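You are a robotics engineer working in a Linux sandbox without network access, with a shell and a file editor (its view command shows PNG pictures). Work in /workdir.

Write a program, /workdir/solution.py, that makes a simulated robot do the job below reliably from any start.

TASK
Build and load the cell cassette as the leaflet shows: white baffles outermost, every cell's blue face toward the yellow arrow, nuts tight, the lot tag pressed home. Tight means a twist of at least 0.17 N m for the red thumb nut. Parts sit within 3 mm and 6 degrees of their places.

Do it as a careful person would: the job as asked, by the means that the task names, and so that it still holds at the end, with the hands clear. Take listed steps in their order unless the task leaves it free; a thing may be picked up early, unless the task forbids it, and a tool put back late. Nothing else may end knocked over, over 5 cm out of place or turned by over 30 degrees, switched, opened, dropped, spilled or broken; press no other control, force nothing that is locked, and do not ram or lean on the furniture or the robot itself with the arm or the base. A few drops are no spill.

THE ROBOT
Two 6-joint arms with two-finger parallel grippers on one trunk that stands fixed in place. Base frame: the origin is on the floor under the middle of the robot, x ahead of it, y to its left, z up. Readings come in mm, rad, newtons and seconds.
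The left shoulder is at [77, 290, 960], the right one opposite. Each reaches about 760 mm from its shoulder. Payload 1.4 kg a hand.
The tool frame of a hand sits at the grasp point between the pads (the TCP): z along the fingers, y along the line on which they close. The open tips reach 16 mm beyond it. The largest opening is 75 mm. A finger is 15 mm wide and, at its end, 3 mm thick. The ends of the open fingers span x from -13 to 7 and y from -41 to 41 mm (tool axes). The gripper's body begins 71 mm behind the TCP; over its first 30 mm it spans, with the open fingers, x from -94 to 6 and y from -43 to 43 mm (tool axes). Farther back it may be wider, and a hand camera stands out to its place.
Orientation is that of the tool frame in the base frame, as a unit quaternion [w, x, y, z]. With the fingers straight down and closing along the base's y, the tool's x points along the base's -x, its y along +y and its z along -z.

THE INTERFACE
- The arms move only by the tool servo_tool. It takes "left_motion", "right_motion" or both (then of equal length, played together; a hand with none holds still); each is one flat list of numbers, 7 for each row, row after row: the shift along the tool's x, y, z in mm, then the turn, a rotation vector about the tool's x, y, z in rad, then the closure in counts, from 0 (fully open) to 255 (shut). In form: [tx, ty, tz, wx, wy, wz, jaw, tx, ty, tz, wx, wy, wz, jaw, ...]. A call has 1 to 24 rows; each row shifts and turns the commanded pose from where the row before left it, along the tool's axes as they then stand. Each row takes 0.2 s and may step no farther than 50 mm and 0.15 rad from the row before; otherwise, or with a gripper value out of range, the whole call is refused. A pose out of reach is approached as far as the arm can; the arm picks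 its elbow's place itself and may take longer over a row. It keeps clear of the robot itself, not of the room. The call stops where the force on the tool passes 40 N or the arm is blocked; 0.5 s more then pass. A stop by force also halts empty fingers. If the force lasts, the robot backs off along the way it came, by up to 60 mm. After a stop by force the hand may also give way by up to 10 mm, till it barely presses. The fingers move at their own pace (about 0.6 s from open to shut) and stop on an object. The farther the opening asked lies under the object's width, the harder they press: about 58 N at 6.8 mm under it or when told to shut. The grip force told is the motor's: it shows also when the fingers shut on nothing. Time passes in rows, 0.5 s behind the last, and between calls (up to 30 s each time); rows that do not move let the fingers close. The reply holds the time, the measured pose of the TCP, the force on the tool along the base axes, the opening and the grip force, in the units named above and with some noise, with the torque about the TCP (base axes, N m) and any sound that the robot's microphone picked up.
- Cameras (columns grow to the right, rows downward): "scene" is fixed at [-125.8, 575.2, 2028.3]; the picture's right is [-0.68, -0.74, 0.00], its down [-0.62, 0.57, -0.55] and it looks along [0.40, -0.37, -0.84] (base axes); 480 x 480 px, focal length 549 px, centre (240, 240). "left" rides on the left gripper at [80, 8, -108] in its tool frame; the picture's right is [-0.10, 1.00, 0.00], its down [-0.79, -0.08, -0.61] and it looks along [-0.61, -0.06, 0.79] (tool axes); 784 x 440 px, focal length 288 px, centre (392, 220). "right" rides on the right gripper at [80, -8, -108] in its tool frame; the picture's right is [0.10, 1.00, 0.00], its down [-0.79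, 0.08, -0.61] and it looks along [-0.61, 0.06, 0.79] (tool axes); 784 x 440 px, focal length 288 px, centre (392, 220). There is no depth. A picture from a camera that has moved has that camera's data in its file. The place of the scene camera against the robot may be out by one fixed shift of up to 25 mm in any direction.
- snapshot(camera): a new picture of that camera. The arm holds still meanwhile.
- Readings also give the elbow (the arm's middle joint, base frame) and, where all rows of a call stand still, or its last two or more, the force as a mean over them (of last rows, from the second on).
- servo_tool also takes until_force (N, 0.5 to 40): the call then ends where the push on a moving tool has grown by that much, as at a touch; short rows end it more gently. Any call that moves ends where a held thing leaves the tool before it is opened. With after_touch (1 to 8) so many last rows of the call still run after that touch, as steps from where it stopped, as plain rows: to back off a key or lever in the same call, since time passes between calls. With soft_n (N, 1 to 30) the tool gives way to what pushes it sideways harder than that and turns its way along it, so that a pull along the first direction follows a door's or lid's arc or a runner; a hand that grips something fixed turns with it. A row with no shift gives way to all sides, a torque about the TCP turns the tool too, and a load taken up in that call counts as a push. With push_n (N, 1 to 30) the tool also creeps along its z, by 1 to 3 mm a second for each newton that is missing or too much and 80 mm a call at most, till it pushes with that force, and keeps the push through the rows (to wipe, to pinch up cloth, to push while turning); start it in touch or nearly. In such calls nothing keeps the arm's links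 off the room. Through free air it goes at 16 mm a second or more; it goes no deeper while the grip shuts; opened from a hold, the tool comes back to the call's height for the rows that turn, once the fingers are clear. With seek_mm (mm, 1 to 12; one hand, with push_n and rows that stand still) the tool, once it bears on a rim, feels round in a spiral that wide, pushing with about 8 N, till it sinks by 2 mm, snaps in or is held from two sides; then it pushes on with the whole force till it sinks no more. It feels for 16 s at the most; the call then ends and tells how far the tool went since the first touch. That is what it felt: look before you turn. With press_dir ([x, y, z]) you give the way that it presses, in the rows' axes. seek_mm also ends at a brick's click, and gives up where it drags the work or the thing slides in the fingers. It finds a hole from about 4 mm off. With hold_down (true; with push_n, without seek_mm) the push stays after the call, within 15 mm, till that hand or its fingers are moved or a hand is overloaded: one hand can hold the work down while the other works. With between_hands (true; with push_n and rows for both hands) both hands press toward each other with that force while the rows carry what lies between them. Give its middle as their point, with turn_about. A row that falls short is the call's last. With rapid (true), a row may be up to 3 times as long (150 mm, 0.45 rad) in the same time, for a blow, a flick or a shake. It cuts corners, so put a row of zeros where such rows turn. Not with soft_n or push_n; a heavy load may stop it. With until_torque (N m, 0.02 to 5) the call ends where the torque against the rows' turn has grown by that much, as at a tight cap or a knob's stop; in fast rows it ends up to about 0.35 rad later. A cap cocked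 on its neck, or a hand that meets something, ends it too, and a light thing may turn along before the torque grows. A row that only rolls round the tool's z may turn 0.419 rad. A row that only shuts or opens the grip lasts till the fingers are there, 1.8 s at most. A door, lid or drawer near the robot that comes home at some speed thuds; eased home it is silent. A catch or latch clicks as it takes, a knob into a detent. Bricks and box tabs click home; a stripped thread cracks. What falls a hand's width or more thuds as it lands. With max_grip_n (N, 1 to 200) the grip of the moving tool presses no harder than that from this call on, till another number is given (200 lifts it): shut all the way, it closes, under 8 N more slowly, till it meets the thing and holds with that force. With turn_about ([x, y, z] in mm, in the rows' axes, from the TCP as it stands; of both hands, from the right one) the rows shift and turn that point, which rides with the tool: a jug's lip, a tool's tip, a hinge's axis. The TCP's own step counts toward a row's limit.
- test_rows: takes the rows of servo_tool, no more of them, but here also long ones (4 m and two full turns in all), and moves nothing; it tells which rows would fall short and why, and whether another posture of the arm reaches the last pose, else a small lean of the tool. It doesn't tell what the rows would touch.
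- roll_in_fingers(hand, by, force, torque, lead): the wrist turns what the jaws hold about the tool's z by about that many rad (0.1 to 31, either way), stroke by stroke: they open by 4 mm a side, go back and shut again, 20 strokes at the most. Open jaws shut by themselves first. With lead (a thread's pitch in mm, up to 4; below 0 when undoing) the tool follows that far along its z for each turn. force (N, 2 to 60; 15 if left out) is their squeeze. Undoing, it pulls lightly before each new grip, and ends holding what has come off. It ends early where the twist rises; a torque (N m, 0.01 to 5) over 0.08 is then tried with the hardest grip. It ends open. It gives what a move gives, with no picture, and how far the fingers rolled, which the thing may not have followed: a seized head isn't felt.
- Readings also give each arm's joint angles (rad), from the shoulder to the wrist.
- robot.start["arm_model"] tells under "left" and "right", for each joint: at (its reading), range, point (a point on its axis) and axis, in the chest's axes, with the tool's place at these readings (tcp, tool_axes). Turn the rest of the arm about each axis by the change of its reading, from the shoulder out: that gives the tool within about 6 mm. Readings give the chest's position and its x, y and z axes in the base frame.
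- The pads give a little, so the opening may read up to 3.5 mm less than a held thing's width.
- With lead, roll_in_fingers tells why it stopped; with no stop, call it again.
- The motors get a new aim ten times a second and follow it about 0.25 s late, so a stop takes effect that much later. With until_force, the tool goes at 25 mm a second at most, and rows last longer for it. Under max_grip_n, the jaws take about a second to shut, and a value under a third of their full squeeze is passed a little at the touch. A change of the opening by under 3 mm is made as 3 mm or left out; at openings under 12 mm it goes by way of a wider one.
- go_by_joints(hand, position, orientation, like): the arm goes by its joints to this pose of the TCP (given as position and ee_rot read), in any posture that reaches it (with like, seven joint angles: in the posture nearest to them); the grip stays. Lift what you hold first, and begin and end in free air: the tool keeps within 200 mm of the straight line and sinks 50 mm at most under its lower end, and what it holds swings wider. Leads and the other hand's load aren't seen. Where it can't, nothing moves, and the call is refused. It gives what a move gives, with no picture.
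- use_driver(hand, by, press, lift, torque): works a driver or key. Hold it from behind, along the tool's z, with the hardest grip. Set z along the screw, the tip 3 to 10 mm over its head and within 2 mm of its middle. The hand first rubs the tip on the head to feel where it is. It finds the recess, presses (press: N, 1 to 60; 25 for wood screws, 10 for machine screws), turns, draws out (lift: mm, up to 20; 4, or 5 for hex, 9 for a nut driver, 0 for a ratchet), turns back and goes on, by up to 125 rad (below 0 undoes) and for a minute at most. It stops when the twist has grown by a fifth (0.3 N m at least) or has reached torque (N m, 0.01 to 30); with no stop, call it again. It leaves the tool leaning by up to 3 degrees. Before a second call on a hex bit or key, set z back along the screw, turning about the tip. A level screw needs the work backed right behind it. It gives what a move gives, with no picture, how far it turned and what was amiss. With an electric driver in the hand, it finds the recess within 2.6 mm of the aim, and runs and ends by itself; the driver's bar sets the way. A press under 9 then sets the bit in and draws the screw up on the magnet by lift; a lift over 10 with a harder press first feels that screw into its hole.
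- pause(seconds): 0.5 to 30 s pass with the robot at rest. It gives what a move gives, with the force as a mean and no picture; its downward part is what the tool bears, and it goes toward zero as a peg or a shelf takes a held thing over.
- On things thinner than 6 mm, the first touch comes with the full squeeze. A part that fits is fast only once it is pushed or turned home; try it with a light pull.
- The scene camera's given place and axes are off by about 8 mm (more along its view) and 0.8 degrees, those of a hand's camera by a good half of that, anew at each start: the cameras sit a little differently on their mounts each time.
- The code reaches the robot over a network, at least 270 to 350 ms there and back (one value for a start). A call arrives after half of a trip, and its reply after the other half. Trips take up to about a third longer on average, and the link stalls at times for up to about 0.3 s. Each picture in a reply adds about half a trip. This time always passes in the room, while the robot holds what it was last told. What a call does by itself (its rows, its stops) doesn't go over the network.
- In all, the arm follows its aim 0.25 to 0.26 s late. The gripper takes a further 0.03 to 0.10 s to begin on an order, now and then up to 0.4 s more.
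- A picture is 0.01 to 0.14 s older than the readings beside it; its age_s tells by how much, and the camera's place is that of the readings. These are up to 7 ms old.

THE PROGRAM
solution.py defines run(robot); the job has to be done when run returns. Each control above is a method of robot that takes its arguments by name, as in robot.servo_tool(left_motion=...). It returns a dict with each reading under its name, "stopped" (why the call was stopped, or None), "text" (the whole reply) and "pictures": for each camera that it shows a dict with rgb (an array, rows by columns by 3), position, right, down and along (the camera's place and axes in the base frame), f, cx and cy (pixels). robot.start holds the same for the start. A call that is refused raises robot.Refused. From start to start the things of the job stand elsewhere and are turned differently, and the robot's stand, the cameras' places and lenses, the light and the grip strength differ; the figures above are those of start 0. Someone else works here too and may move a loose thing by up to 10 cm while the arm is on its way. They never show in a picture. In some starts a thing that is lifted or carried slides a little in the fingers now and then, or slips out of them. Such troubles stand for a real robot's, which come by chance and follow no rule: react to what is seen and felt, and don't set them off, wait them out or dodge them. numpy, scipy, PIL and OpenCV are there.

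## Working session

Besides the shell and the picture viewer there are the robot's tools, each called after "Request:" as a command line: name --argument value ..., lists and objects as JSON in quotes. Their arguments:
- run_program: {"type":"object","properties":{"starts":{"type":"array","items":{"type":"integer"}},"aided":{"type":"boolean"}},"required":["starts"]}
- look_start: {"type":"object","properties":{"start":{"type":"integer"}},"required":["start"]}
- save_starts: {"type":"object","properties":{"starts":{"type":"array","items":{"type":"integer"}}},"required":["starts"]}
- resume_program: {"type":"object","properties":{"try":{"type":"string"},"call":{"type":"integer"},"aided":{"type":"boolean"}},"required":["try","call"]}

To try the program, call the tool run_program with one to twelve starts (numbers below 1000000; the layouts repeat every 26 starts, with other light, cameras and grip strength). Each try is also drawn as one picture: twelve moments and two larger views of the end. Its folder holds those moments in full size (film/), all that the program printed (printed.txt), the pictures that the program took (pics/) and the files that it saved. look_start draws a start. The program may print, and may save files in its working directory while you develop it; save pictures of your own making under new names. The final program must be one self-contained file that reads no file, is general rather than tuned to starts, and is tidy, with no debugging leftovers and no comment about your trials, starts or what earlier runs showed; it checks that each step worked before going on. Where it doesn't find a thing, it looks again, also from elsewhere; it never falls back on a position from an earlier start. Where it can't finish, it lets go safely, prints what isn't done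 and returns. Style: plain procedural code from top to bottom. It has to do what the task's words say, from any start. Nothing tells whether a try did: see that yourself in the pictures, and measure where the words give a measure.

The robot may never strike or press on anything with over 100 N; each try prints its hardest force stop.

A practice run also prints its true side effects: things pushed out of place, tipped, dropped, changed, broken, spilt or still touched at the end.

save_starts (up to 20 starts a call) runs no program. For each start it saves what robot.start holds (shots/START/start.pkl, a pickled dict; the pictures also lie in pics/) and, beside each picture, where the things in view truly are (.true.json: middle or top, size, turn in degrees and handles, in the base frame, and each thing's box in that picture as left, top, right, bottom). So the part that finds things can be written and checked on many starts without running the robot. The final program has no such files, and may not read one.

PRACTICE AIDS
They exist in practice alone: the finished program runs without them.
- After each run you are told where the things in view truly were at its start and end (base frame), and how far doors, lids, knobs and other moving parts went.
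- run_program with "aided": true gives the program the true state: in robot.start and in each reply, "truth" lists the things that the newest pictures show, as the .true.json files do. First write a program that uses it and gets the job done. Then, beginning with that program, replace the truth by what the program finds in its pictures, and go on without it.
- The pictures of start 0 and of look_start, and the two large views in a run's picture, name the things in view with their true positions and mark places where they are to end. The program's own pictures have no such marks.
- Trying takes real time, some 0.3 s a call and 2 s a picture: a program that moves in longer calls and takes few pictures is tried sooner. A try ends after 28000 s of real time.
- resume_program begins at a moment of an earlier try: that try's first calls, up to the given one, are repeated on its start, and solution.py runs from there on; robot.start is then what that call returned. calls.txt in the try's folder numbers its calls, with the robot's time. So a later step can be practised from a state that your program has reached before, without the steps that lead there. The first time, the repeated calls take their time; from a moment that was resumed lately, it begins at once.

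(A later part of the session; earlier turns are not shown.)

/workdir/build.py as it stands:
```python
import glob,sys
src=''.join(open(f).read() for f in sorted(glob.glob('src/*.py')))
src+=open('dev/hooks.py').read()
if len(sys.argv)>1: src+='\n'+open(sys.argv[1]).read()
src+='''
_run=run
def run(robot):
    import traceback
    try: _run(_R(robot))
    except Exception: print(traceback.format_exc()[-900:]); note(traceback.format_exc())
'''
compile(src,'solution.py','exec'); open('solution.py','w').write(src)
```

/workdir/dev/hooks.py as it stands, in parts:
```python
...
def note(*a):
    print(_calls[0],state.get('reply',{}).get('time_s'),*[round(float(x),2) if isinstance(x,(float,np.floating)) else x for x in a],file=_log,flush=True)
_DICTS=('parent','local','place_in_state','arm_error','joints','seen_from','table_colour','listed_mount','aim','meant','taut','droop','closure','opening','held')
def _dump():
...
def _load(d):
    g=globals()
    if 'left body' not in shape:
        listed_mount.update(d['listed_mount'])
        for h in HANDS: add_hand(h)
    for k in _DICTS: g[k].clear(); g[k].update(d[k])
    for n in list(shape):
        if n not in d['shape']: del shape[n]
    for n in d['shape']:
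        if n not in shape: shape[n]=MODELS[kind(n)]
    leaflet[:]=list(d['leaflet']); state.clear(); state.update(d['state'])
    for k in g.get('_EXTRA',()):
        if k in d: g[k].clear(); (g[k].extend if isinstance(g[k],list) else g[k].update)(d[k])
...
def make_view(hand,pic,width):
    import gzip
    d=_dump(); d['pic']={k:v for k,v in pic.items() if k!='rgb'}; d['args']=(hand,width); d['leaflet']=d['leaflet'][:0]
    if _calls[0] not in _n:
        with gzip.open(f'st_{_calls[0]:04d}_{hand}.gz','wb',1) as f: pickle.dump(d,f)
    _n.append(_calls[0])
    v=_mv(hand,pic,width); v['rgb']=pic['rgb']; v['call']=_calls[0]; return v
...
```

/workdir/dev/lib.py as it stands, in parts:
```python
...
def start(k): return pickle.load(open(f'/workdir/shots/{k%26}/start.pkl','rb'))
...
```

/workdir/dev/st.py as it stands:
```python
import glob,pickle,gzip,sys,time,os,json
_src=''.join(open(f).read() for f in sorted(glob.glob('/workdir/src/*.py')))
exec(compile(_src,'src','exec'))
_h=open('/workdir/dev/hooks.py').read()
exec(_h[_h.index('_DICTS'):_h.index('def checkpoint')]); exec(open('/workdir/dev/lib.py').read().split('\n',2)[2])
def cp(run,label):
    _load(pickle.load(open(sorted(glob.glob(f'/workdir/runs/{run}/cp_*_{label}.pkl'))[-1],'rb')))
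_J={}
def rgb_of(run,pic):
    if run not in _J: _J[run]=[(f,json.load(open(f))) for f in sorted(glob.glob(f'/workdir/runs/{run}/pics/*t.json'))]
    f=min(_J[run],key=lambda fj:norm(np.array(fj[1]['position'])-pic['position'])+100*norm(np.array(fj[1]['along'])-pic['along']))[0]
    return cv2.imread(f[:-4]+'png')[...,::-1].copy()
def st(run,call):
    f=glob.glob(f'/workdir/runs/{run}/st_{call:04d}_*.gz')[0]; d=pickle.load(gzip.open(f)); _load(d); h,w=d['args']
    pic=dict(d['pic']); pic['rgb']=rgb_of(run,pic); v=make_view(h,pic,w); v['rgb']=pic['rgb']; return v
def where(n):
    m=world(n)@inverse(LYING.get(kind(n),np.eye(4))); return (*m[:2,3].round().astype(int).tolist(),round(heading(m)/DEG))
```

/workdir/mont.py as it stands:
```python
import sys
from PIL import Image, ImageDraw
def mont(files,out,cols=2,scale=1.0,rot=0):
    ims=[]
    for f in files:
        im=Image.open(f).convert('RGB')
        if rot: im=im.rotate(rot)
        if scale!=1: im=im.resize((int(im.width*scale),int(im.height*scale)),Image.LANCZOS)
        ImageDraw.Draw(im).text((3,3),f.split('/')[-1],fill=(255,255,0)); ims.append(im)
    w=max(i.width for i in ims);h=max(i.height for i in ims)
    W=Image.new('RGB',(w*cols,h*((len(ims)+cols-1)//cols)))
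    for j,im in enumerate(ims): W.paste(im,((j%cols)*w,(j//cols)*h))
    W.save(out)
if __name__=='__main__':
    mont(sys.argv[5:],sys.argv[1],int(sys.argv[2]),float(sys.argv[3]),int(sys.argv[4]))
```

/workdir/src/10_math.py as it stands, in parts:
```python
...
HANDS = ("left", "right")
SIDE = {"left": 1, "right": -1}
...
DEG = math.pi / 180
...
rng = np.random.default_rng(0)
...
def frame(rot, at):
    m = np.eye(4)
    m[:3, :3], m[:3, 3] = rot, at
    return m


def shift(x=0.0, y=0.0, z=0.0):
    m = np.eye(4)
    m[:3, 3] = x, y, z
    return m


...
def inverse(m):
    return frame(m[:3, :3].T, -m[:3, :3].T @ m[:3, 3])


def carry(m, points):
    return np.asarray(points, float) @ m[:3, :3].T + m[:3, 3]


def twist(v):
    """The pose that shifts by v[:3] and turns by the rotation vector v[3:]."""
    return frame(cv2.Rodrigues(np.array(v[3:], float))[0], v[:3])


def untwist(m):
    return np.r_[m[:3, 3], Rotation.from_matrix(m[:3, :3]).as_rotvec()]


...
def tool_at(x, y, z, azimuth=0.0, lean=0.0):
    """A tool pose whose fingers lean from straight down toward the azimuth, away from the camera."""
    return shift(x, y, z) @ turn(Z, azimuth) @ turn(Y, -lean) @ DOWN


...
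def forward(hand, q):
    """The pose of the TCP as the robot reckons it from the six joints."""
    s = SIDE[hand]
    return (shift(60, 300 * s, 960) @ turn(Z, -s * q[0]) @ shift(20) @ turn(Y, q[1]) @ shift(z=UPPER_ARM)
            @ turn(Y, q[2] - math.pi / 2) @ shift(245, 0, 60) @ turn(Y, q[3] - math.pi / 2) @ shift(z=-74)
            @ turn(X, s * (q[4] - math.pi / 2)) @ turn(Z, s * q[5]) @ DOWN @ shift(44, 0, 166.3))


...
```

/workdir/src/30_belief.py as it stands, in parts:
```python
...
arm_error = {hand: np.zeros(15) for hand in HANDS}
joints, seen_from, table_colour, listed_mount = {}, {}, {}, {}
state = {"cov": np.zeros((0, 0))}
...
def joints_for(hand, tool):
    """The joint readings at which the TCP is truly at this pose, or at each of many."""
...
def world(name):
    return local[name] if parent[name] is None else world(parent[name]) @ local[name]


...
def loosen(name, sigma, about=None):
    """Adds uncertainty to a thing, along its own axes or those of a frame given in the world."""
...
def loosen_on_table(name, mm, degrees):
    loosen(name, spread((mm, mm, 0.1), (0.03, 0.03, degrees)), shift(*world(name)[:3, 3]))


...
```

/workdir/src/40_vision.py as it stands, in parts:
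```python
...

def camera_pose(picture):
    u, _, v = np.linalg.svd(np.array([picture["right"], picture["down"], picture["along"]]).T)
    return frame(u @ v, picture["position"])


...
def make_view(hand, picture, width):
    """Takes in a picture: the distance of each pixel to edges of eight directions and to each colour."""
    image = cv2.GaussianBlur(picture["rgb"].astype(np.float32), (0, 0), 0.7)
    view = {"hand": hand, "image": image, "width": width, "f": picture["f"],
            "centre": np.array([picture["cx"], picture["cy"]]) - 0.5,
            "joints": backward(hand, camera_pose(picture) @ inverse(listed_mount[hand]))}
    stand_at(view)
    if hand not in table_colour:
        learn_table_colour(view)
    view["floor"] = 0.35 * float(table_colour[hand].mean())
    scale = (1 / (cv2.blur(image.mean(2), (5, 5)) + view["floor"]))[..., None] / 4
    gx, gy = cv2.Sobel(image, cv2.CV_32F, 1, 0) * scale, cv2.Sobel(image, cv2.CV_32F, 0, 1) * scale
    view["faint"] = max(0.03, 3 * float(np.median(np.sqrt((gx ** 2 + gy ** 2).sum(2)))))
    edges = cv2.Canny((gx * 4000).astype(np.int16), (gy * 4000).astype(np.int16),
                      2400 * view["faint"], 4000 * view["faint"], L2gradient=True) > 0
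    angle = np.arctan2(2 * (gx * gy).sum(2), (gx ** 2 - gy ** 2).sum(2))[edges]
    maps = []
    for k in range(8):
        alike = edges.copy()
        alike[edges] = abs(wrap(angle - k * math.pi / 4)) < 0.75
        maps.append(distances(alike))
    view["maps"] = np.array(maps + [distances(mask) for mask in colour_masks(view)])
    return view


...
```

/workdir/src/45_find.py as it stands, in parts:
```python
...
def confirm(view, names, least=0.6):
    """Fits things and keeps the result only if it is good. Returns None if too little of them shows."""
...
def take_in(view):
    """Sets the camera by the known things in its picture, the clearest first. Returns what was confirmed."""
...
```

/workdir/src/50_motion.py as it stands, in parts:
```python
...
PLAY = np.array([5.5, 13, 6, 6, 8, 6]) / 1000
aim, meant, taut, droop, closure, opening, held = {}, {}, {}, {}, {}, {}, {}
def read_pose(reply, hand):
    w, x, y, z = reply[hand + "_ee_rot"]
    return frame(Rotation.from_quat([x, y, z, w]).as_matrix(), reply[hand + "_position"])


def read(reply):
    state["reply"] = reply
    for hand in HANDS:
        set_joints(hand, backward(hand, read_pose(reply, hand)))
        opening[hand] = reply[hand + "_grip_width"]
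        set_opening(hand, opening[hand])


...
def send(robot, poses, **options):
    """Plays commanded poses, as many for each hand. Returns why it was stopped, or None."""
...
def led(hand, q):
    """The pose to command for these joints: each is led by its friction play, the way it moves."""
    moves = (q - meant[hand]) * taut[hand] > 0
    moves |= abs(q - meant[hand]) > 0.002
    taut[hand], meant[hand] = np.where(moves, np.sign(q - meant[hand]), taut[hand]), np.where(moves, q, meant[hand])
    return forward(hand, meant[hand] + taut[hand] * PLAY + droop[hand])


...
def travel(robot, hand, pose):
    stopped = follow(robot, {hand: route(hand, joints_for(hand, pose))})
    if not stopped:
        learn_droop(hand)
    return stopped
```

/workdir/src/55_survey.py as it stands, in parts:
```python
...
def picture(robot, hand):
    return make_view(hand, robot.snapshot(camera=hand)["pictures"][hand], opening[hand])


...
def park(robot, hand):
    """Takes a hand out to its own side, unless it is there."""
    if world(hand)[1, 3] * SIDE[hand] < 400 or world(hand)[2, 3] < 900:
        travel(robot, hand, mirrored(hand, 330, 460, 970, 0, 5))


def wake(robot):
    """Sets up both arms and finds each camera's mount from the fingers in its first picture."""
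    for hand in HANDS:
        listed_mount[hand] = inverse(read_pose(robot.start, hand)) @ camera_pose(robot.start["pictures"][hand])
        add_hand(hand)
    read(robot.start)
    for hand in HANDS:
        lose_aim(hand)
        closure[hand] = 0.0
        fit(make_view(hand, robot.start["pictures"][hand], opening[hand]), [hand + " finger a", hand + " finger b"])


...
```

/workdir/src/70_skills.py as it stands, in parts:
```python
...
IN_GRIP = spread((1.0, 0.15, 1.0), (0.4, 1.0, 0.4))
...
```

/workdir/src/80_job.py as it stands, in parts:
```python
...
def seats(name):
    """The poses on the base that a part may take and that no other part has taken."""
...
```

Request:
run_program --starts '[7,10]'

```text
start 7: the program ran to its end; ended at 936 s after 426 calls; force stops 1, the hardest at 42 N; side effects: none; picture: runs/016_start7/film.png
truly, at the start (base frame, mm): cassette base middle [439.0, 101.0, 790.0], turned -84.0 degrees; end plate middle [529.0, 486.0, 781.0], turned -85.0 degrees; side comb middle [495.0, 307.0, 747.0], turned 0.0 degrees; end plate middle [534.0, 432.0, 781.0], turned -85.0 degrees; side comb middle [454.0, 350.0, 747.0], turned 1.0 degrees; baffle plate middle [567.0, -202.0, 780.0], turned -96.0 degrees; half-cut solar cell middle [414.0, -185.0, 780.0], turned -96.0 degrees; half-cut solar cell middle [435.0, -187.0, 780.0], turned -96.0 degrees; half-cut solar cell middle [457.0, -190.0, 780.0], turned -96.0 degrees; half-cut solar cell middle [479.0, -192.0, 780.0], turned -96.0 degrees; half-cut solar cell middle [501.0, -195.0, 780.0], turned -96.0 degrees; half-cut solar cell middle [523.0, -197.0, 780.0], turned -96.0 degrees; half-cut solar cell middle [545.0, -200.0, 780.0], turned -96.0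 degrees; baffle plate middle [588.0, -204.0, 780.0], turned -96.0 degrees; locking bar middle [289.0, 99.0, 745.0], turned -94.0 degrees; red thumb nut middle [301.0, -208.0, 747.0], turned -78.0 degrees
truly, at the end (base frame, mm): cassette base middle [420.0, -2.0, 790.0], turned -78.0 degrees; end plate middle [400.0, 98.0, 783.0], turned -78.0 degrees; side comb middle [357.0, -29.0, 801.0], turned -79.0 degrees; side comb middle [496.0, -2.0, 813.0], turned 105.0 degrees; half-cut solar cell middle [422.0, -219.0, 780.0], turned -87.0 degrees; half-cut solar cell middle [444.0, -218.0, 780.0], turned -87.0 degrees; half-cut solar cell middle [466.0, -217.0, 780.0], turned -87.0 degrees; half-cut solar cell middle [488.0, -216.0, 780.0], turned -87.0 degrees; half-cut solar cell middle [464.0, -70.0, 780.0], turned 177.0 degrees; half-cut solar cell middle [554.0, -212.0, 780.0], turned -87.0 degrees; baffle plate middle [404.0, 70.0, 815.0], turned -171.0 degrees; locking bar middle [289.0, 99.0, 745.0], turned -94.0 degrees; red thumb nut middle [592.0, 41.0, 747.0], turned -67.0 degrees; yellow lot tag middle [285.0, 367.0, 748.0], turned -123.0 degrees; cell holder middle [510.0, -215.0, 755.0], turned 3.0 degrees; tag block middle [340.0, 420.0, 748.0], turned -90.0 degrees
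solution.py:620: RuntimeWarning: overflow encountered in square
  scores.append(np.where(usable, 1 / (1 + (view["maps"][layer, v, u] / blur) ** 2), 0.3).mean(1))
['end plate 1', 'end plate 2', 'comb 1', 'comb 2!', 'baffle 1', 'baffle 2!', 'cell 1', 'cell 2', 'nut 1!']

start 10: the program ran to its end; ended at 754 s after 349 calls; force stops 0; side effects: none; picture: runs/016_start10/film.png
truly, at the start (base frame, mm): cassette base middle [556.0, 55.0, 790.0], turned 83.0 degrees; end plate middle [569.0, 436.0, 781.0], turned -112.0 degrees; side comb middle [498.0, 256.0, 747.0], turned 3.0 degrees; end plate middle [548.0, 386.0, 781.0], turned -112.0 degrees; side comb middle [504.0, 301.0, 747.0], turned 0.0 degrees; baffle plate middle [608.0, -194.0, 780.0], turned -76.0 degrees; half-cut solar cell middle [459.0, -231.0, 780.0], turned -76.0 degrees; half-cut solar cell middle [480.0, -226.0, 780.0], turned -76.0 degrees; half-cut solar cell middle [502.0, -221.0, 780.0], turned -76.0 degrees; half-cut solar cell middle [523.0, -215.0, 780.0], turned -76.0 degrees; half-cut solar cell middle [544.0, -210.0, 780.0], turned -76.0 degrees; half-cut solar cell middle [566.0, -205.0, 780.0], turned -76.0 degrees; half-cut solar cell middle [587.0, -199.0, 780.0], turned -76.0 degrees; baffle plate middle [630.0, -189.0, 780.0], turned -76.0 degrees; locking bar middle [363.0, -44.0, 745.0], turned -82.0 degrees; red thumb nut middle [380.0, -292.0, 747.0], turned -140.0 degrees
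truly, at the end (base frame, mm): cassette base middle [555.0, 55.0, 790.0], turned 83.0 degrees; end plate middle [569.0, 181.0, 783.0], turned -97.0 degrees; side comb middle [489.0, 75.0, 815.0], turned -97.0 degrees; end plate middle [543.0, -46.0, 783.0], turned -97.0 degrees; side comb middle [490.0, 76.0, 801.0], turned -97.0 degrees; baffle plate middle [608.0, -194.0, 780.0], turned -76.0 degrees; half-cut solar cell middle [573.0, 25.0, 762.0], turned -18.0 degrees; half-cut solar cell middle [480.0, -226.0, 780.0], turned -76.0 degrees; half-cut solar cell middle [573.0, 76.0, 764.0], turned -20.0 degrees; half-cut solar cell middle [523.0, -215.0, 780.0], turned -76.0 degrees; half-cut solar cell middle [544.0, -210.0, 780.0], turned -76.0 degrees; half-cut solar cell middle [566.0, -205.0, 780.0], turned -76.0 degrees; half-cut solar cell middle [587.0, -199.0, 780.0], turned -76.0 degrees; baffle plate middle [630.0, -189.0, 780.0], turned -76.0 degrees; locking bar middle [363.0, -44.0, 745.0], turned -82.0 degrees; red thumb nut middle [380.0, -292.0, 747.0], turned -140.0 degrees
['end plate 1', 'end plate 2', 'comb 1!', 'comb 2!', 'cell 1!', 'cell 2!']
```

```bash
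cd /workdir && cat > lg.sh <<'E'
#!/bin/bash
# lg.sh run [from] [to]: log without fit/find lines
awk -v a=${2:-0} -v b=${3:-99999} '$1>=a && $1<=b' runs/$1/log.txt | grep -v -e ' fit ' -e ' find ' | sed -E 's/ +/ /g; s/\[ /[/g; s/np.int64//g' | cut -c1-${W:-150}
E
chmod +x lg.sh; ./lg.sh 016_start7 18 190
```

```text
18 45.1 blue [0.94 0.87 0.9 0.94 0.95 0.95 0.94 0. 0. 0. 0. 0. 0. 0. 0. 0. 0. 0. ]
18 45.1 CHECKPOINT survey
18 45.1 PLAN tag None
18 45.1 PLAN end plate 1 ('left', (64), (0))
18 45.1 CHECKPOINT end plate 1
22 60.9 arrive left [-0.36 -2.24 0.43 -0.34 3.96 1.22]
23 63.4 arrive left [2.49 -0.06 -0.49 1.73 4. -1.02]
26 67.5 at grasp end plate 1 [0.92 -1.61 0.77 -0.07 0.26 0.08]
27 69.0 shut 11.8 [1.38 -1.04 2.32 -0.06 0.15 0.08]
29 70.9 in hand [-0.58 -0.05 -3.31 -0.51 0.13 0.19]
29 70.9 PICKED True
32 80.7 arrive left [1.42 1.23 -0.23 -3.92 2.65 3.43]
33 83.2 arrive left [-0.29 0.49 1.12 2.12 3.17 2.82]
34 85.7 arrive left [-0.88 -0.82 0.03 -2.65 0.75 -4.7 ]
35 88.2 arrive left [-0.6 -0.11 -1.44 0.33 -1.02 3.05]
36 88.2 hover end plate 1 [-0.19 -0.33 92.15 -0.05 -0.03 0.17]
38 92.7 peck end plate 1 [0.36 -0.2 83.55 -0.05 0.12 0.21] [-0.3, 0.9, -0.7]
40 98.0 down end plate 1 [-0.12 -1.54 0.72 -0.4 0.51 0.12] [-0.8, 0.5, 2.1]
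40 98.0 INSERTED True
43 101.5 SEATED end plate 1 [0.51 0.65 -0.05 0.14 -0.31 0.12]
43 101.5 PLAN end plate 2 ('left', (65), (0))
43 101.5 CHECKPOINT end plate 2
47 111.9 arrive left [2.66 2.92 0.59 -0.32 9.62 -7.21]
48 114.4 arrive left [0.62 -2.63 -1.84 2.22 1.29 6.52]
51 118.5 at grasp end plate 2 [1.36 1.23 -1.85 0.08 -0.19 -0.01]
52 120.0 shut 11.8 [1.69 0.54 -1.46 0.34 -0.07 0.18]
54 122.0 in hand [-1.51 -0. 0.98 0.32 0.15 -0.06]
54 122.0 PICKED True
57 132.7 arrive left [-1.34 -1.22 -1.28 8.39 -6.1 -2.02]
58 135.2 arrive left [-0.83 1.05 -2.05 -0.38 1.59 -2.47]
59 137.7 arrive left [0.98 0.3 0.7 -3.55 -0.79 2.22]
60 140.2 arrive left [-0.52 -0.59 0.42 -1.79 -2.56 -0.11]
61 140.2 hover end plate 2 [-0.51 -1. 93.21 -0.25 0.05 -0.18]
62 143.9 arrive left [0. 0.87 0.34 -4.76 -2.01 3.01]
63 146.4 arrive left [-0.01 -0.02 -0.9 3.97 4.66 -2.73]
64 148.9 arrive left [0.2 -1.01 -0.32 3.13 2.52 3.55]
65 151.4 arrive left [0.33 -0.3 0.58 -1.42 -3.76 -1.62]
66 151.4 hover end plate 2 [-0.29 -0.19 94.16 -0.23 0.09 -0.18]
68 155.9 peck end plate 2 [0.3 -1.28 82.55 -0.1 -0.01 -0.17] [0.5, -0.8, -0.4]
70 161.3 down end plate 2 [-0.28 -1.56 -0.29 0.15 0.3 0.11] [-0.3, -1.0, 1.3]
70 161.3 INSERTED True
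73 164.8 SEATED end plate 2 [1.76 0.88 -0.73 0.61 -0.52 1.13]
73 164.8 PLAN comb 1 ('left', (63), (0))
73 164.8 CHECKPOINT comb 1
77 176.5 arrive left [-0.02 -0.33 -1.6 6.95 -0.75 3.15]
78 179.0 arrive left [-2.26 1.64 0.53 -7.1 -1. 1.36]
81 183.4 at grasp comb 1 [0.02 0.42 0.16 -0.04 0.28 -0.05]
82 184.9 shut 16.9 [0.32 0.43 0.66 -0.04 0.28 -0.16]
84 186.9 in hand [0.08 0. -0.9 0.17 -0.3 0.05]
84 186.9 PICKED True
88 198.5 arrive left [-0.07 -3.4 3.01 12.21 4.97 5.58]
89 201.2 arrive left [0.98 -1.32 -0.79 1.57 -4.53 -2.82]
90 203.6 arrive left [0.51 0.14 -0.01 1.43 -1.7 -2.8 ]
91 206.1 arrive left [0.45 0.06 0.88 -0.32 2.5 0.07]
92 206.1 hover comb 1 [1.43 1.75 26.15 0.05 -0.14 -0.14]
93 209.5 arrive left [-0.6 -0.59 0.65 1.22 -0.47 1.72]
94 212.0 arrive left [1.21 0.79 1.52 2.93 -1.97 -1.13]
95 214.5 arrive left [-1.63 0.18 -1.76 3.84 2.59 1.7 ]
96 216.9 arrive left [0.83 0.52 -1.75 -7.49 1.68 -2.35]
97 216.9 hover comb 1 [2.09 0.72 23.31 -0.36 -0.07 -0.23]
98 220.6 arrive left [-0.27 -1.02 0.27 0.41 -1.15 3.53]
99 223.1 arrive left [-0.76 -0.15 2.55 3.32 -0.95 3.5 ]
100 225.6 arrive left [0.84 -0.64 -1.95 -1.09 0.07 0.73]
101 228.0 arrive left [0.44 1.15 1.32 1.83 0.24 -4.96]
102 228.0 hover comb 1 [1.52 0.92 26. 0.1 -0.07 -0.3 ]
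103 231.6 arrive left [0.44 -1.15 -1.42 -1.64 1.76 3.14]
104 234.1 arrive left [-0.8 0.82 -0.32 -1.14 -3.97 -1.18]
105 236.5 arrive left [0.45 -1.21 0.63 3.8 4.98 -1.22]
106 239.0 arrive left [0.01 0.04 1.18 -1.41 -1.13 -4. ]
107 239.0 hover comb 1 [1.29 1.87 26.08 -0.04 0.03 -0.26]
108 242.7 arrive left [-0.09 0.69 -3.72 -4.7 -5.88 1.6 ]
109 245.1 arrive left [-0.51 -0.22 2.02 4.43 4.89 1.51]
110 247.6 arrive left [0.2 0.9 -0.54 -2.03 -2.84 1.57]
111 250.0 arrive left [-1.46 -0.92 0.85 2.95 3.44 -4.13]
112 250.0 hover comb 1 [-0.22 2.97 25.86 0.18 -0.18 -0.28]
113 253.6 arrive left [1.49 0.58 -0.39 -4.1 -0.44 4.5 ]
114 256.2 arrive left [-1.27 0.27 -0.44 -2.33 -7.3 -1.18]
115 258.7 arrive left [0.95 -0.65 0.77 2.52 4.4 -1.22]
116 261.2 arrive left [-0.33 -0.02 -1.06 -4.24 -0.3 4.5 ]
117 261.2 hover comb 1 [0.94 2.16 24.05 -0.19 -0.09 0.13]
118 264.7 arrive left [0.37 -0.58 0.64 1.97 -0.14 -1.59]
119 267.2 arrive left [-0.19 -0.16 -0.35 0.65 -1.65 -1.58]
120 267.2 hover comb 1 [0.81 1.81 24.7 0.02 -0. -0.24]
121 270.9 arrive left [0.14 0.6 -0.09 2.21 0.54 -1.13]
122 273.4 arrive left [-1.26 -0.06 -0.53 -1.82 -3.9 1.73]
123 275.9 arrive left [1.44 0.64 -0.12 0.54 4.65 1.72]
124 278.4 arrive left [-1.21 1.84 -3.43 -8.52 -8.77 -1.02]
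125 278.4 hover comb 1 [-0.39 -0.48 21.68 -0.62 0.46 -0.2 ]
127 282.7 peck comb 1 [0.43 -1.03 17.05 -0.23 -0.15 0.06] [-0.3, 0.9, 0.1]
129 285.7 down comb 1 [0.66 -1.36 1.63 -0.23 -0.14 0.06] [-0.5, 0.1, -0.2]
129 285.7 INSERTED True
132 289.1 SEATED comb 1 [1.03 0.16 0.23 -0.51 -0.03 -0.19]
132 289.1 PLAN comb 2 ('left', (143), (0))
132 289.1 CHECKPOINT comb 2
136 301.4 arrive left [-1.07 1.78 -1.28 -8.22 -2.09 -1.25]
137 303.9 arrive left [0.84 1.21 0.38 -0.3 4.1 -1.34]
140 308.1 at grasp comb 2 [0.87 1.68 -0.11 -0.09 0.43 -0.13]
141 309.5 shut 17.1 [1.07 1.58 0.88 0.02 0.55 -0.14]
143 311.6 in hand [-0.69 0.02 -1.35 0.32 -0.4 -0.34]
143 311.6 PICKED True
147 323.6 arrive left [-2.22 2.49 1.22 -10.7 3.88 -5.33]
148 326.0 arrive left [0.73 1.66 -0.44 -2.04 1.42 7.52]
149 328.6 arrive left [-0.51 1.15 0.26 -0.63 3. -5.26]
150 331.0 arrive left [0.86 -2.02 -1.46 5.12 0.54 3.27]
151 331.0 hover comb 2 [-0.55 3.08 23.31 0.51 -0.17 0.12]
152 334.5 arrive left [-1.2 0.37 1.58 -3.63 -1.38 3.02]
153 337.1 arrive left [-0.89 -0.89 0.37 2.54 -6.76 -2.54]
154 339.5 arrive left [1.93 0. 0.55 -4.12 6.89 -2.7 ]
155 342.0 arrive left [-0.75 0.95 -1.79 6.47 -2.17 3.11]
156 342.0 hover comb 2 [-2.8 0.21 23.21 0.55 0.2 -0.06]
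157 345.5 arrive left [0.59 -0.4 -0.54 -5.56 -2.81 -4.57]
158 348.0 arrive left [-1.38 0.39 2.27 1.14 2.18 -3.19]
159 350.5 arrive left [1.05 0.04 -0.43 1.77 -6.6 5.47]
160 353.1 arrive left [0.32 -0.43 0.3 -0.56 6.22 -4.6 ]
161 353.1 hover comb 2 [-1.35 1.9 24.76 0.14 -0.49 -0.31]
162 356.6 arrive left [-0.37 -1.03 -1.61 1.39 -1.79 0.37]
163 359.1 arrive left [0.8 0.78 0.62 -1.66 0.76 5.97]
164 361.6 arrive left [-1.38 -0.31 -0.4 2.79 -0.26 -8.11]
165 364.2 arrive left [0.24 1.93 1.02 1.43 -1.91 4.67]
166 364.2 hover comb 2 [-1.82 -0.8 26.13 0.12 0.12 0.13]
167 367.9 arrive left [-0.75 -2.46 -1.8 0.65 1.17 2.93]
168 370.3 arrive left [1.68 1.52 0.97 0.91 0.77 -2.73]
169 372.8 arrive left [-1.12 -1.29 -0.79 0.7 1.15 0.1 ]
170 375.3 arrive left [0.76 -0.48 -0.86 3.63 1.14 0.12]
171 375.3 hover comb 2 [-1.11 1.57 23.83 0.32 -0.15 -0.05]
172 378.9 arrive left [0.34 0.84 1.16 -5.83 -0.58 -3.38]
173 381.4 arrive left [-0.42 -0.07 0.76 2.53 0.2 5.16]
174 383.9 arrive left [1.12 0.11 0.07 -2.79 -3.28 -0.51]
175 386.4 arrive left [-3.42 -0.65 -0.8 2.75 -2.43 -3.29]
176 386.4 hover comb 2 [-5.68 2.24 24.35 0.4 0.02 -0.38]
177 389.9 arrive left [1.57 0.47 0.57 -1.53 4.84 3.16]
178 392.5 arrive left [0.25 0.33 0.34 3.56 -4.8 -2.36]
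179 395.0 arrive left [0.62 0.07 -0.94 0.05 3.57 -2.46]
180 397.5 arrive left [-0.58 0.02 1.52 -2.47 -2.21 3.22]
181 397.5 hover comb 2 [-1.91 0.56 26.55 -0.02 0.05 0.16]
182 401.1 arrive left [-0.28 -1.65 -0.66 1.98 -2.93 -2.08]
183 403.6 arrive left [0.08 1.41 -0.73 -2.73 3.82 -2.18]
184 406.1 arrive left [0.33 -0.79 -0.33 3.07 1.42 0.72]
185 408.6 arrive left [0.32 0.51 1.35 2.22 -5.89 2.24]
186 408.6 hover comb 2 [-1.54 0.69 26.81 0.07 0.26 0.05]
186 408.6 INSERTED False
189 413.3 SEATED comb 2 [-0.49 -0.47 26.56 -0.78 0.26 0.16]
189 413.3 PLAN baffle 1 ('right', (65), (2))
189 413.3 CHECKPOINT baffle 1
```

View /workdir/runs/016_start7/film.png

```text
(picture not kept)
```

```bash
cd /workdir && cat > /tmp/t.py <<'E'
exec(open('/workdir/dev/st.py').read())
run='016_start7'
def m(n,S): return untwist(inverse(S)@inverse(world('base'))@world(n))*(1,1,1,57,57,57)
for call in (92,97,102,107,112,117,120,125,151,156,161,166,171,176):
    f=glob.glob(f'runs/{run}/st_{call:04d}_*.gz')[0]; d=pickle.load(gzip.open(f)); _load(d); h,w=d['args']; n=held[h]; S=seats(n)[0]
    a=m(n,S); pic=dict(d['pic']); pic['rgb']=rgb_of(run,pic); v=make_view(h,pic,w); b=m(n,S)
    loosen(n,IN_GRIP,world(h)); confirm(v,[n]); c=m(n,S); loosen_on_table('base',.6,.3); take_in(v); e=m(n,S)
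    print(call,'read',a[:3],'snap',(b-a)[:3],'held',(c-b)[:3],'base',(e-c)[:3])
E
python /tmp/t.py; grep '^9[27] ' runs/016_start7/log.txt | cut -c1-100; python mont.py v/a.png 1 0.8 0 runs/016_start7/ov_0061.jpg runs/016_start7/ov_0097.jpg
```

```text
92 read [ 0.49 -0.06 25.91] snap [1.06 1.57 0.18] held [-0.01  0.01  0.02] base [-0.11  0.24  0.02]
97 read [ 0.86 -0.69 23.27] snap [ 1.02  1.75 -0.06] held [-0.01  0.    0.  ] base [ 0.22 -0.34  0.11]
102 read [ 0.44 -1.17 26.32] snap [ 1.42  1.86 -0.26] held [0.01 0.01 0.03] base [-0.35  0.23 -0.09]
107 read [-0.01 -0.1  26.17] snap [1.28 1.94 0.02] held [-0.    0.01 -0.04] base [ 0.02  0.02 -0.09]
112 read [-1.4   0.93 25.88] snap [1.18 2.26 0.01] held [-0. -0. -0.] base [ 0.01 -0.22 -0.  ]
117 read [-0.33 -0.01 23.94] snap [1.22 1.92 0.27] held [-0.   -0.   -0.02] base [ 0.06  0.25 -0.18]
120 read [-0.22  0.15 24.63] snap [0.9  1.68 0.16] held [ 0.01  0.02 -0.01] base [ 0.12 -0.05 -0.09]
125 read [-1.38 -2.05 21.52] snap [0.97 1.93 0.25] held [0.01 0.   0.  ] base [ 0.02 -0.35 -0.07]
151 read [ 0.87  1.87 23.51] snap [-2.22  1.24 -0.11] held [ 0.07  0.15 -0.18] base [ 0.73 -0.17  0.05]
156 read [-0.79 -1.07 23.37] snap [-2.04  1.61 -0.21] held [-0.01  0.15 -0.  ] base [ 0.04 -0.48  0.05]
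161 read [ 0.42  0.77 24.82] snap [-1.98  1.11  0.01] held [ 0.03  0.09 -0.08] base [ 0.18 -0.06  0.01]
166 read [ 0.23 -2.26 26.16] snap [-2.02  1.42  0.05] held [-0.01  0.04 -0.01] base [-0.03  0.   -0.07]
171 read [ 0.77  0.54 24.06] snap [-1.89  0.96 -0.14] held [ 0.04 -0.   -0.1 ] base [-0.01  0.03 -0.04]
176 read [-3.47  0.96 24.41] snap [-1.76  1.02 -0.07] held [-0.01  0.05 -0.02] base [-0.43  0.21  0.04]
92 206.1   fit comb 1 0.94 1358.29 [0.92 0.96]
92 206.1   fit base 0.98 3117.79 [0.95 1.  ]
92 206.1   fit bar 1.0 821.03 [1. 1.]
92 206.1   fit nut 2 0.93 183.53 [0.91 0.95]
92 206.1   fit rack 0.98 529.22 [0.84 1.  ]
92 206.1 hover comb 1 [ 1.43  1.75 26.15  0.05 -0.14 -0.14]
97 216.9   fit comb 1 0.93 1358.51 [0.92 0.94]
97 216.9   fit base 0.97 3137.22 [0.94 1.  ]
97 216.9   fit bar 1.0 825.3 [1. 1.]
97 216.9   fit nut 2 0.93 188.07 [0.91 0.95]
97 216.9   fit rack 0.97 511.71 [0.81 1.  ]
97 216.9 hover comb 1 [ 2.09  0.72 23.31 -0.36 -0.07 -0.23]
```

View /workdir/v/a.png

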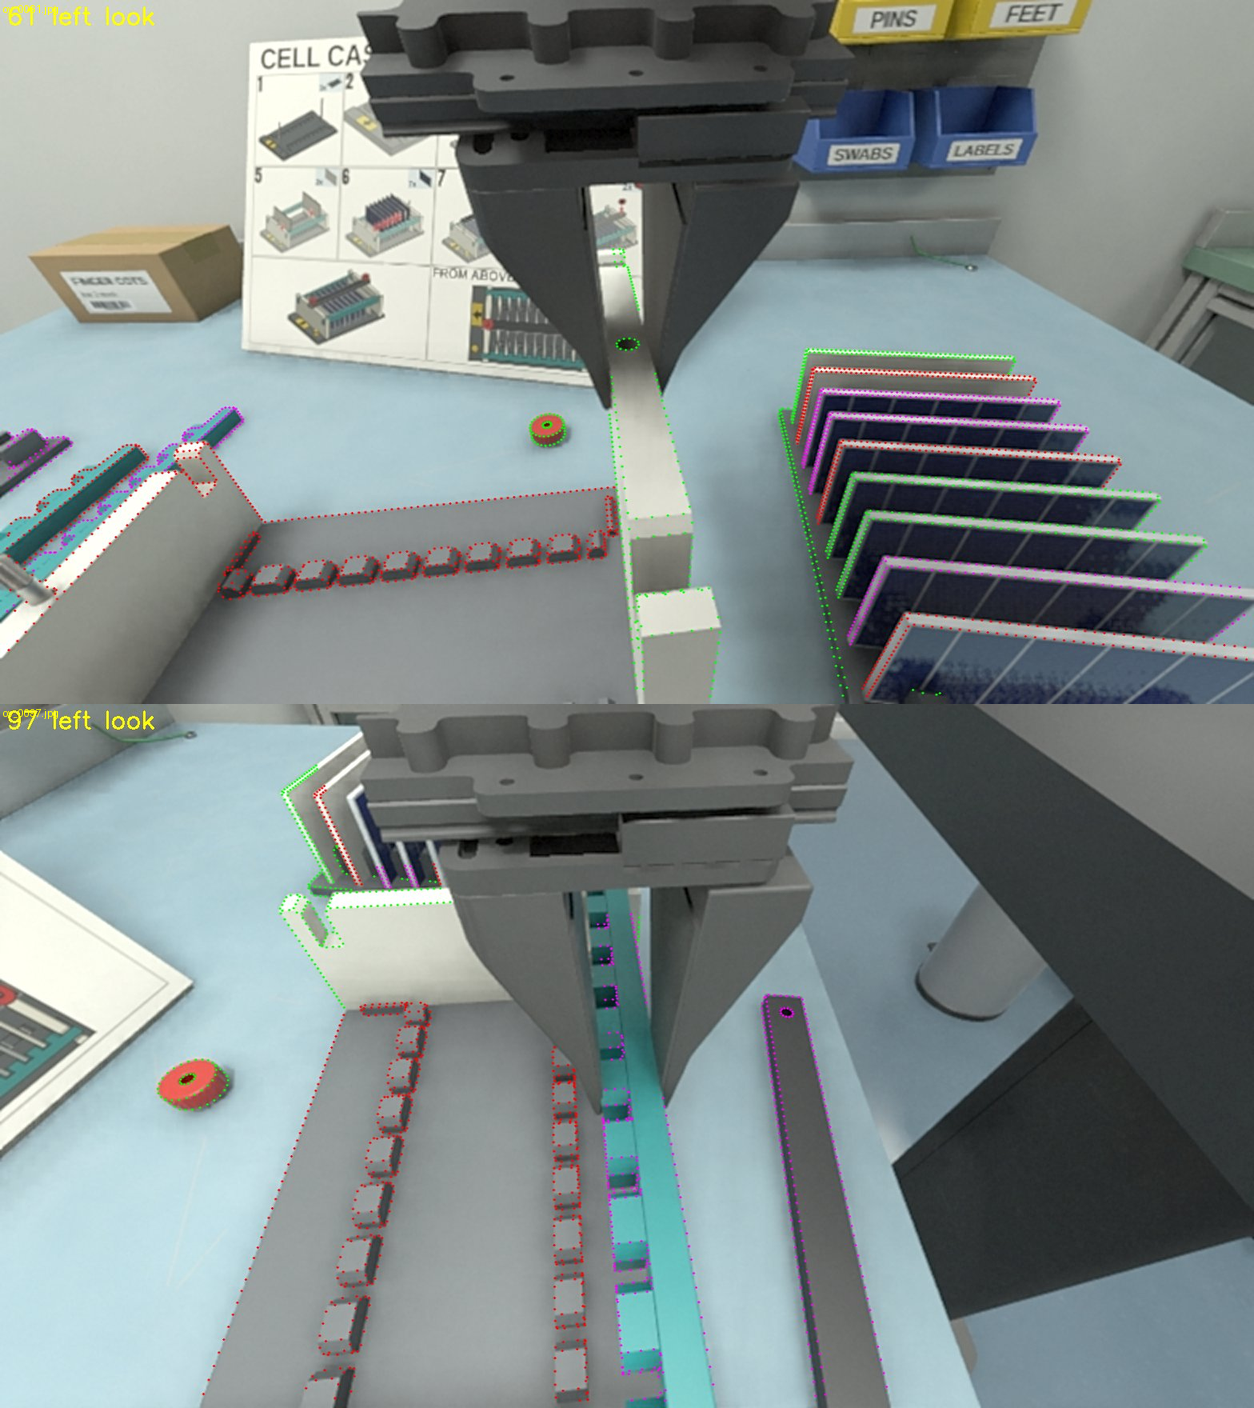

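```bash
cd /workdir && cat > /tmp/t.py <<'E'
exec(open('/workdir/dev/st.py').read())
from scipy.optimize import least_squares
for run,h in (('016_start7','left'),('016_start7','right'),('016_start10','left')):
    T=[];C=[]
    for f in sorted(glob.glob(f'runs/{run}/st_*_{h}.gz')):
        d=pickle.load(gzip.open(f)); T.append(read_pose(d['state']['reply'],h)); C.append(camera_pose(d['pic']))
    M0=frame(np.array([[-.1*SIDE[h],1,0],[-.79,-.08*SIDE[h],-.61],[-.61,-.06*SIDE[h],.79]]).T,(80,8*SIDE[h],-108)); u,_,v=np.linalg.svd(M0[:3,:3]); M0[:3,:3]=u@v
    def res(p):
        o=[]
        for t,c in zip(T,C):
            m=t@M0@twist(p[:6]); m=frame(twist(p[6:])[:3,:3]@m[:3,:3],m[:3,3]+p[6:9]); o.append(untwist(inverse(t)@c@inverse(inverse(t)@m))*(1,1,1,300,300,300))
        return np.ravel(o)
    r=least_squares(res,np.zeros(12),loss='soft_l1',f_scale=.3); print(run,h,len(T),(r.x*np.tile([1,1,1,1e3,1e3,1e3],2)).round(2),'resid',(np.median(abs(res(r.x).reshape(-1,6)),0)*1.48*(1,1,1,3.33,3.33,3.33)))
E
python /tmp/t.py
```

```text
016_start7 left 43 [-0.13  0.12  0.2  -0.95  0.42 -2.32  0.73 -1.45 -0.42 -0.1   1.35 -0.35] resid [0.14 0.16 0.15 1.09 0.56 0.81]
016_start7 right 58 [ 0.21  0.01  0.25 -1.12 -0.36  1.69  0.14 -0.69  0.02 -0.14  1.4  -1.3 ] resid [0.21 0.17 0.13 1.09 0.73 0.81]
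016_start10 left 52 [-0.25  0.17  0.21 -1.26  1.78 -2.81  1.17 -1.27 -0.56 -0.87  0.92 -1.4 ] resid [0.17 0.18 0.21 0.82 0.87 0.56]
```

```bash
cd /workdir && python - <<'E'
s=open('src/30_belief.py').read()
s=s.replace("joints, seen_from, table_colour, listed_mount = {}, {}, {}, {}","joints, seen_from, table_colour, listed_mount, listed_shift = {}, {}, {}, {}, {}")
open('src/30_belief.py','w').write(s)
s=open('src/40_vision.py').read()
s=s.replace('''def camera_pose(picture):''','''def camera_pose(hand, picture):''').replace('frame(u @ v, picture["position"])','frame(u @ v, picture["position"] - listed_shift[hand])').replace("camera_pose(picture) @","camera_pose(hand, picture) @")
open('src/40_vision.py','w').write(s)
s=open('src/55_survey.py').read()
s=s.replace('''        listed_mount[hand] = inverse(read_pose(robot.start, hand)) @ camera_pose(robot.start["pictures"][hand])
''','''        tool, first = read_pose(robot.start, hand), robot.start["pictures"][hand]
        listed_shift[hand] = first["position"] - carry(tool, (80, 8 * SIDE[hand], -108))
        listed_mount[hand] = inverse(tool) @ camera_pose(hand, first)
''')
open('src/55_survey.py','w').write(s)
s=open('dev/hooks.py').read()
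s=s.replace("'listed_mount','aim'","'listed_mount','listed_shift','aim'").replace("g[k].update(d[k])\n    for n in list","g[k].update(d.get(k,{h:np.zeros(3) for h in HANDS}))\n    for n in list")
open('dev/hooks.py','w').write(s)
open('exp/e8.py','w').write('''def run(robot):
    wake(robot); h='left'; L={}; park(robot,'right')
    for pi,T in enumerate((tool_at(430,10,880,0,20*DEG),tool_at(380,90,860,-90*DEG,0))):
        travel(robot,h,T); end=joints_for(h,T); v=end-joints_for(h,shift(z=8)@T); sg=np.where(v<0,-1,1); note('v',v*1e3)
        def go(tag,ru,ks,n=10):
            for i in range(n):
                e=joints_for(h,shift(*rng.normal(size=3)*.7)@T)
                back=[led(h,q) for q in np.linspace(meant[h],e-ru,3)[1:]]
                send(robot,{h:back+[led(h,e-ru*k) for k in ks]}); rec(tag,e)
        def rec(tag,e): L.setdefault((pi,tag),[]).append(np.r_[forward(h,joints[h])[:3,3]-forward(h,e)[:3,3],(joints[h]-e)*1e3])
        ru=sg*abs(v).clip(.012,.04)
        go('A',ru,(1,.7,.4,.15,0,0))
        go('Afast',ru,(1,1,0,0,0))
        ru=sg*abs(v*2).clip(.03,.06)
        go('Cfast',ru,(1,1,0,0,0)); go('C2',ru,(1,1,.5,0,0,0)); go('C4',ru,(1,1,.75,.5,.25,0,0,0))
        go('B',v*3,(1,1,.75,.5,.25,0,0,0))
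        for i in range(10):
            e=joints_for(h,shift(*rng.normal(size=3)*.7)@T); meant[h]=e
            send(robot,{h:[forward(h,e+droop[h]+sg*PLAY*a*(-1)**k) for k,a in enumerate(np.linspace(2.4,.6,10)) for _ in (0,1)]+[forward(h,e+droop[h])]*2}); rec('D',e)
    for k,v in L.items(): note(k,'std',np.std(v,0),'mean',np.mean(v,0))
''')
E
python build.py exp/e8.py; W=130 ./lg.sh 016_start7 189 300 | grep -v arrive
```

```text
189 413.3 SEATED comb 2 [-0.49 -0.47 26.56 -0.78 0.26 0.16]
189 413.3 PLAN baffle 1 ('right', (65), (2))
189 413.3 CHECKPOINT baffle 1
198 437.1 at grasp baffle 1 [-0.2 0.62 -1.05 -0.1 0.03 -0.04]
199 438.6 shut 2.7 [0.47 -0.29 0.73 -0.02 0.28 -0.14]
201 440.8 in hand [-0.46 0. -0.74 -0. -0.28 -0. ]
201 440.8 PICKED False
201 440.8 tight route right -0.32
208 459.8 hover baffle 1 [0.71 1.72 59.92 -0.3 -0.09 0.14]
212 468.6 hover baffle 1 [-0.68 -0.08 60.48 0.02 -0.05 -0.01]
217 479.9 hover baffle 1 [-0.31 -1.48 58.89 -0.29 0.05 0.12]
222 491.3 hover baffle 1 [-1.08 1.91 64.3 0.11 0.22 0. ]
227 502.7 hover baffle 1 [1.18 -1.86 57.18 -0.26 -0.23 0.08]
232 513.9 hover baffle 1 [-1.6 0.28 64.98 -0.03 0.24 0.13]
237 525.3 hover baffle 1 [0.2 -1.63 60.4 -0.35 -0.21 0.12]
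242 536.8 hover baffle 1 [0.69 -0.11 59.97 0.06 0.06 -0.21]
244 541.3 peck baffle 1 [0.36 -1.2 49.54 0.01 -0.14 -0.18] [0.2, -0.2, 0.2]
246 545.4 down baffle 1 [-3.9 17.69 28.61 4.15 0.68 -0.05] [0.8, -1.1, 8.5]
246 545.4 INSERTED True
249 549.0 SEATED baffle 1 [1.77 2.96 -1.38 0.45 -0.84 -0.09]
249 549.0 PLAN baffle 2 ('right', (68), (0))
249 549.0 CHECKPOINT baffle 2
257 568.6 at grasp baffle 2 [1.17 1.78 2.82 -0.17 0.14 0.39]
258 570.1 shut 2.5 [1.61 0.54 2.87 0.11 0.3 0.18]
260 572.1 in hand [-1.59 0. -2.87 -0. -0.3 -0. ]
260 572.1 PICKED False
268 593.1 hover baffle 2 [2.73 -0. 56.41 -0.27 -0.67 -0.17]
273 604.4 hover baffle 2 [-0.34 1.67 62.79 -0.01 0.15 0.18]
278 615.8 hover baffle 2 [2.2 -0.51 56.36 -0.04 -0.52 0.14]
283 627.0 hover baffle 2 [-1.55 0.73 61.28 0.38 0.29 0.03]
288 638.1 hover baffle 2 [0. -0.71 58.48 -0.1 -0.06 0.2 ]
290 642.3 peck baffle 2 [-2.16 1.4 55.97 0.42 0.37 -0.07] [0.9, 0.6, 3.0]
291 642.3 blocked baffle 2 [-2.2 1.31 56.65 0.46 0.42 -0.01]
297 655.1 hover baffle 2 [0.44 -0.93 59.21 0.25 0.07 0.02]
299 659.5 peck baffle 2 [-5.63 3.58 56.98 1.31 1.07 -0.01] [-1.6, -1.0, 1.3]
300 659.5 blocked baffle 2 [-5.89 3.69 57.9 1.41 1.21 -0.09]
```

Request:
run_program --starts '[7]'

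```text
start 7: the program ran to its end; ended at 422 s after 142 calls; force stops 0; side effects: none; picture: runs/017_start7/film.png
truly, at the start (base frame, mm): cassette base middle [439.0, 101.0, 790.0], turned -84.0 degrees; end plate middle [529.0, 486.0, 781.0], turned -85.0 degrees; side comb middle [495.0, 307.0, 747.0], turned 0.0 degrees; end plate middle [534.0, 432.0, 781.0], turned -85.0 degrees; side comb middle [454.0, 350.0, 747.0], turned 1.0 degrees; baffle plate middle [567.0, -202.0, 780.0], turned -96.0 degrees; half-cut solar cell middle [414.0, -185.0, 780.0], turned -96.0 degrees; half-cut solar cell middle [435.0, -187.0, 780.0], turned -96.0 degrees; half-cut solar cell middle [457.0, -190.0, 780.0], turned -96.0 degrees; half-cut solar cell middle [479.0, -192.0, 780.0], turned -96.0 degrees; half-cut solar cell middle [501.0, -195.0, 780.0], turned -96.0 degrees; half-cut solar cell middle [523.0, -197.0, 780.0], turned -96.0 degrees; half-cut solar cell middle [545.0, -200.0, 780.0], turned -96.0 degrees; baffle plate middle [588.0, -204.0, 780.0], turned -96.0 degrees; locking bar middle [289.0, 99.0, 745.0], turned -94.0 degrees; red thumb nut middle [301.0, -208.0, 747.0], turned -78.0 degrees
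truly, at the end (base frame, mm): cassette base middle [439.0, 101.0, 790.0], turned -84.0 degrees; end plate middle [529.0, 486.0, 781.0], turned -85.0 degrees; side comb middle [495.0, 307.0, 747.0], turned 0.0 degrees; end plate middle [534.0, 432.0, 781.0], turned -85.0 degrees; side comb middle [454.0, 350.0, 747.0], turned 1.0 degrees; baffle plate middle [567.0, -202.0, 780.0], turned -96.0 degrees; half-cut solar cell middle [414.0, -185.0, 780.0], turned -96.0 degrees; half-cut solar cell middle [435.0, -187.0, 780.0], turned -96.0 degrees; half-cut solar cell middle [457.0, -190.0, 780.0], turned -96.0 degrees; half-cut solar cell middle [479.0, -192.0, 780.0], turned -96.0 degrees; half-cut solar cell middle [501.0, -195.0, 780.0], turned -96.0 degrees; half-cut solar cell middle [523.0, -197.0, 780.0], turned -96.0 degrees; half-cut solar cell middle [545.0, -200.0, 780.0], turned -96.0 degrees; baffle plate middle [588.0, -204.0, 780.0], turned -96.0 degrees; locking bar middle [289.0, 99.0, 745.0], turned -94.0 degrees; red thumb nut middle [301.0, -208.0, 747.0], turned -78.0 degrees
```

```bash
cd /workdir && W=200 ./lg.sh 017_start7 | cut -d' ' -f3-; grep -E '^(197|201|249) ' runs/016_start7/log.txt | cut -c1-80; python mont.py v/a.png 1 0.7 0 runs/016_start7/ov_0201.jpg runs/016_start7/ov_0242.jpg
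```

```text
v [0. 5.17 23.4 -28.57 0. 0. ]
v [0. 9.36 18.11 -27.47 0. 0. ]
(0, 'A') std [0.8 0.64 0.96 1.49 3.99 6.71 4.9 2.49 1.24] mean [0.61 -0.41 1.77 0.61 -6.66 5.26 -6.78 2.52 1.98]
(0, 'Afast') std [1.42 0.86 2.05 1.67 3.46 7.17 4. 2.62 2.63] mean [2.77 -0.38 3.44 -1.88 -10.62 6.59 -13.77 4.31 4.44]
(0, 'Cfast') std [1.22 1.25 2.06 2.77 3.52 9.37 6.29 2.1 3.26] mean [2.89 -1.43 6.04 -1.04 -11.46 -2.19 -6.57 2. 2.91]
(0, 'C2') std [1.27 1.21 2.02 3.31 5.71 10.82 7.95 2.24 3.44] mean [0.67 -0.42 3.02 0.25 -14.97 15.11 -15.66 2.03 3.71]
(0, 'C4') std [0.65 0.74 0.8 1.94 3.38 5.76 4.42 2.55 1.86] mean [0. -0.31 2.08 -0.75 -13.99 16.65 -15.4 -2.95 2.73]
(0, 'B') std [1.08 1.27 0.76 2.87 2.35 3.6 3.3 1.6 2.69] mean [1.03 1.3 2.61 -1.95 -15.9 18.11 -16.02 4.54 0.51]
(0, 'D') std [0.8 0.9 1.99 1.69 4.66 4.97 3.69 1.42 1.99] mean [-1.15 1.45 0.51 -1.38 -17.18 27.82 -19.35 -1.18 1.68]
(1, 'A') std [0.45 0.87 0.49 2.03 3.53 5.12 3.22 1.54 2.48] mean [0.11 -0.16 -0.2 1.85 -2.66 5.26 -5.79 3.25 -3.96]
(1, 'Afast') std [1.06 0.71 1.15 2.76 3.5 4.52 4.11 2.07 2.78] mean [1.38 0.73 1.51 -1.55 -8.71 7.33 -8.17 4.1 -5.67]
(1, 'Cfast') std [0.82 1.12 1.57 3.05 2.94 5.52 5.37 2.09 3.13] mean [-0. -0.44 0.32 2.98 -4.03 5.34 -5.86 4.51 -1.7 ]
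(1, 'C2') std [0.68 0.62 1.1 1.53 4.73 4.03 2.97 1.87 2.78] mean [0.19 0.06 -0.27 1.19 -2.74 5.65 -6.08 3.06 -3.9 ]
(1, 'C4') std [0.59 0.5 0.61 1.48 2.87 4.06 3.58 1.25 2.52] mean [-0.25 -0.47 -1.07 2.36 0.38 4.03 -5.23 1.92 -2.16]
(1, 'B') std [1.02 0.93 0.55 2.3 2.86 4.34 2.36 1.25 3.44] mean [0.31 0.37 -0.65 1.37 -1.31 5.41 -5.95 5.42 -3.73]
(1, 'D') std [1.13 1.27 1.26 1.78 3.66 6.03 3.34 1.24 2.59] mean [-1.14 -0.09 -1.3 3.3 -1.12 7.73 -5.25 2.17 -4.19]
201 440.8   fit baffle 1 0.34 637.63 [0.67 0.  ]
201 440.8   fit baffle 1 0.32 471.36 [0.32 0.32]
201 440.8   fit rack 0.92 6168.87 [0.69 1.  ]
201 440.8   fit bar 0.97 241.43 [0.94 1.  ]
201 440.8   fit base 0.93 840.2 [0.76 1.  ]
201 440.8 in hand [-0.46  0.   -0.74 -0.   -0.28 -0.  ]
201 440.8 PICKED False
201 440.8 tight route right -0.32
249 549.0   fit base 0.77 6269.3 [0.86 0.98]
249 549.0   fit stand 0.92 730.29 [0.85 0.99]
249 549.0   fit rack 0.97 4525.68 [0.99 0.96]
249 549.0   fit nut 2 0.78 83.32 [0.56 1.  ]
249 549.0 SEATED baffle 1 [ 1.77  2.96 -1.38  0.45 -0.84 -0.09]
249 549.0 PLAN baffle 2 ('right', np.int64(68), np.int64(0))
249 549.0 CHECKPOINT baffle 2
```

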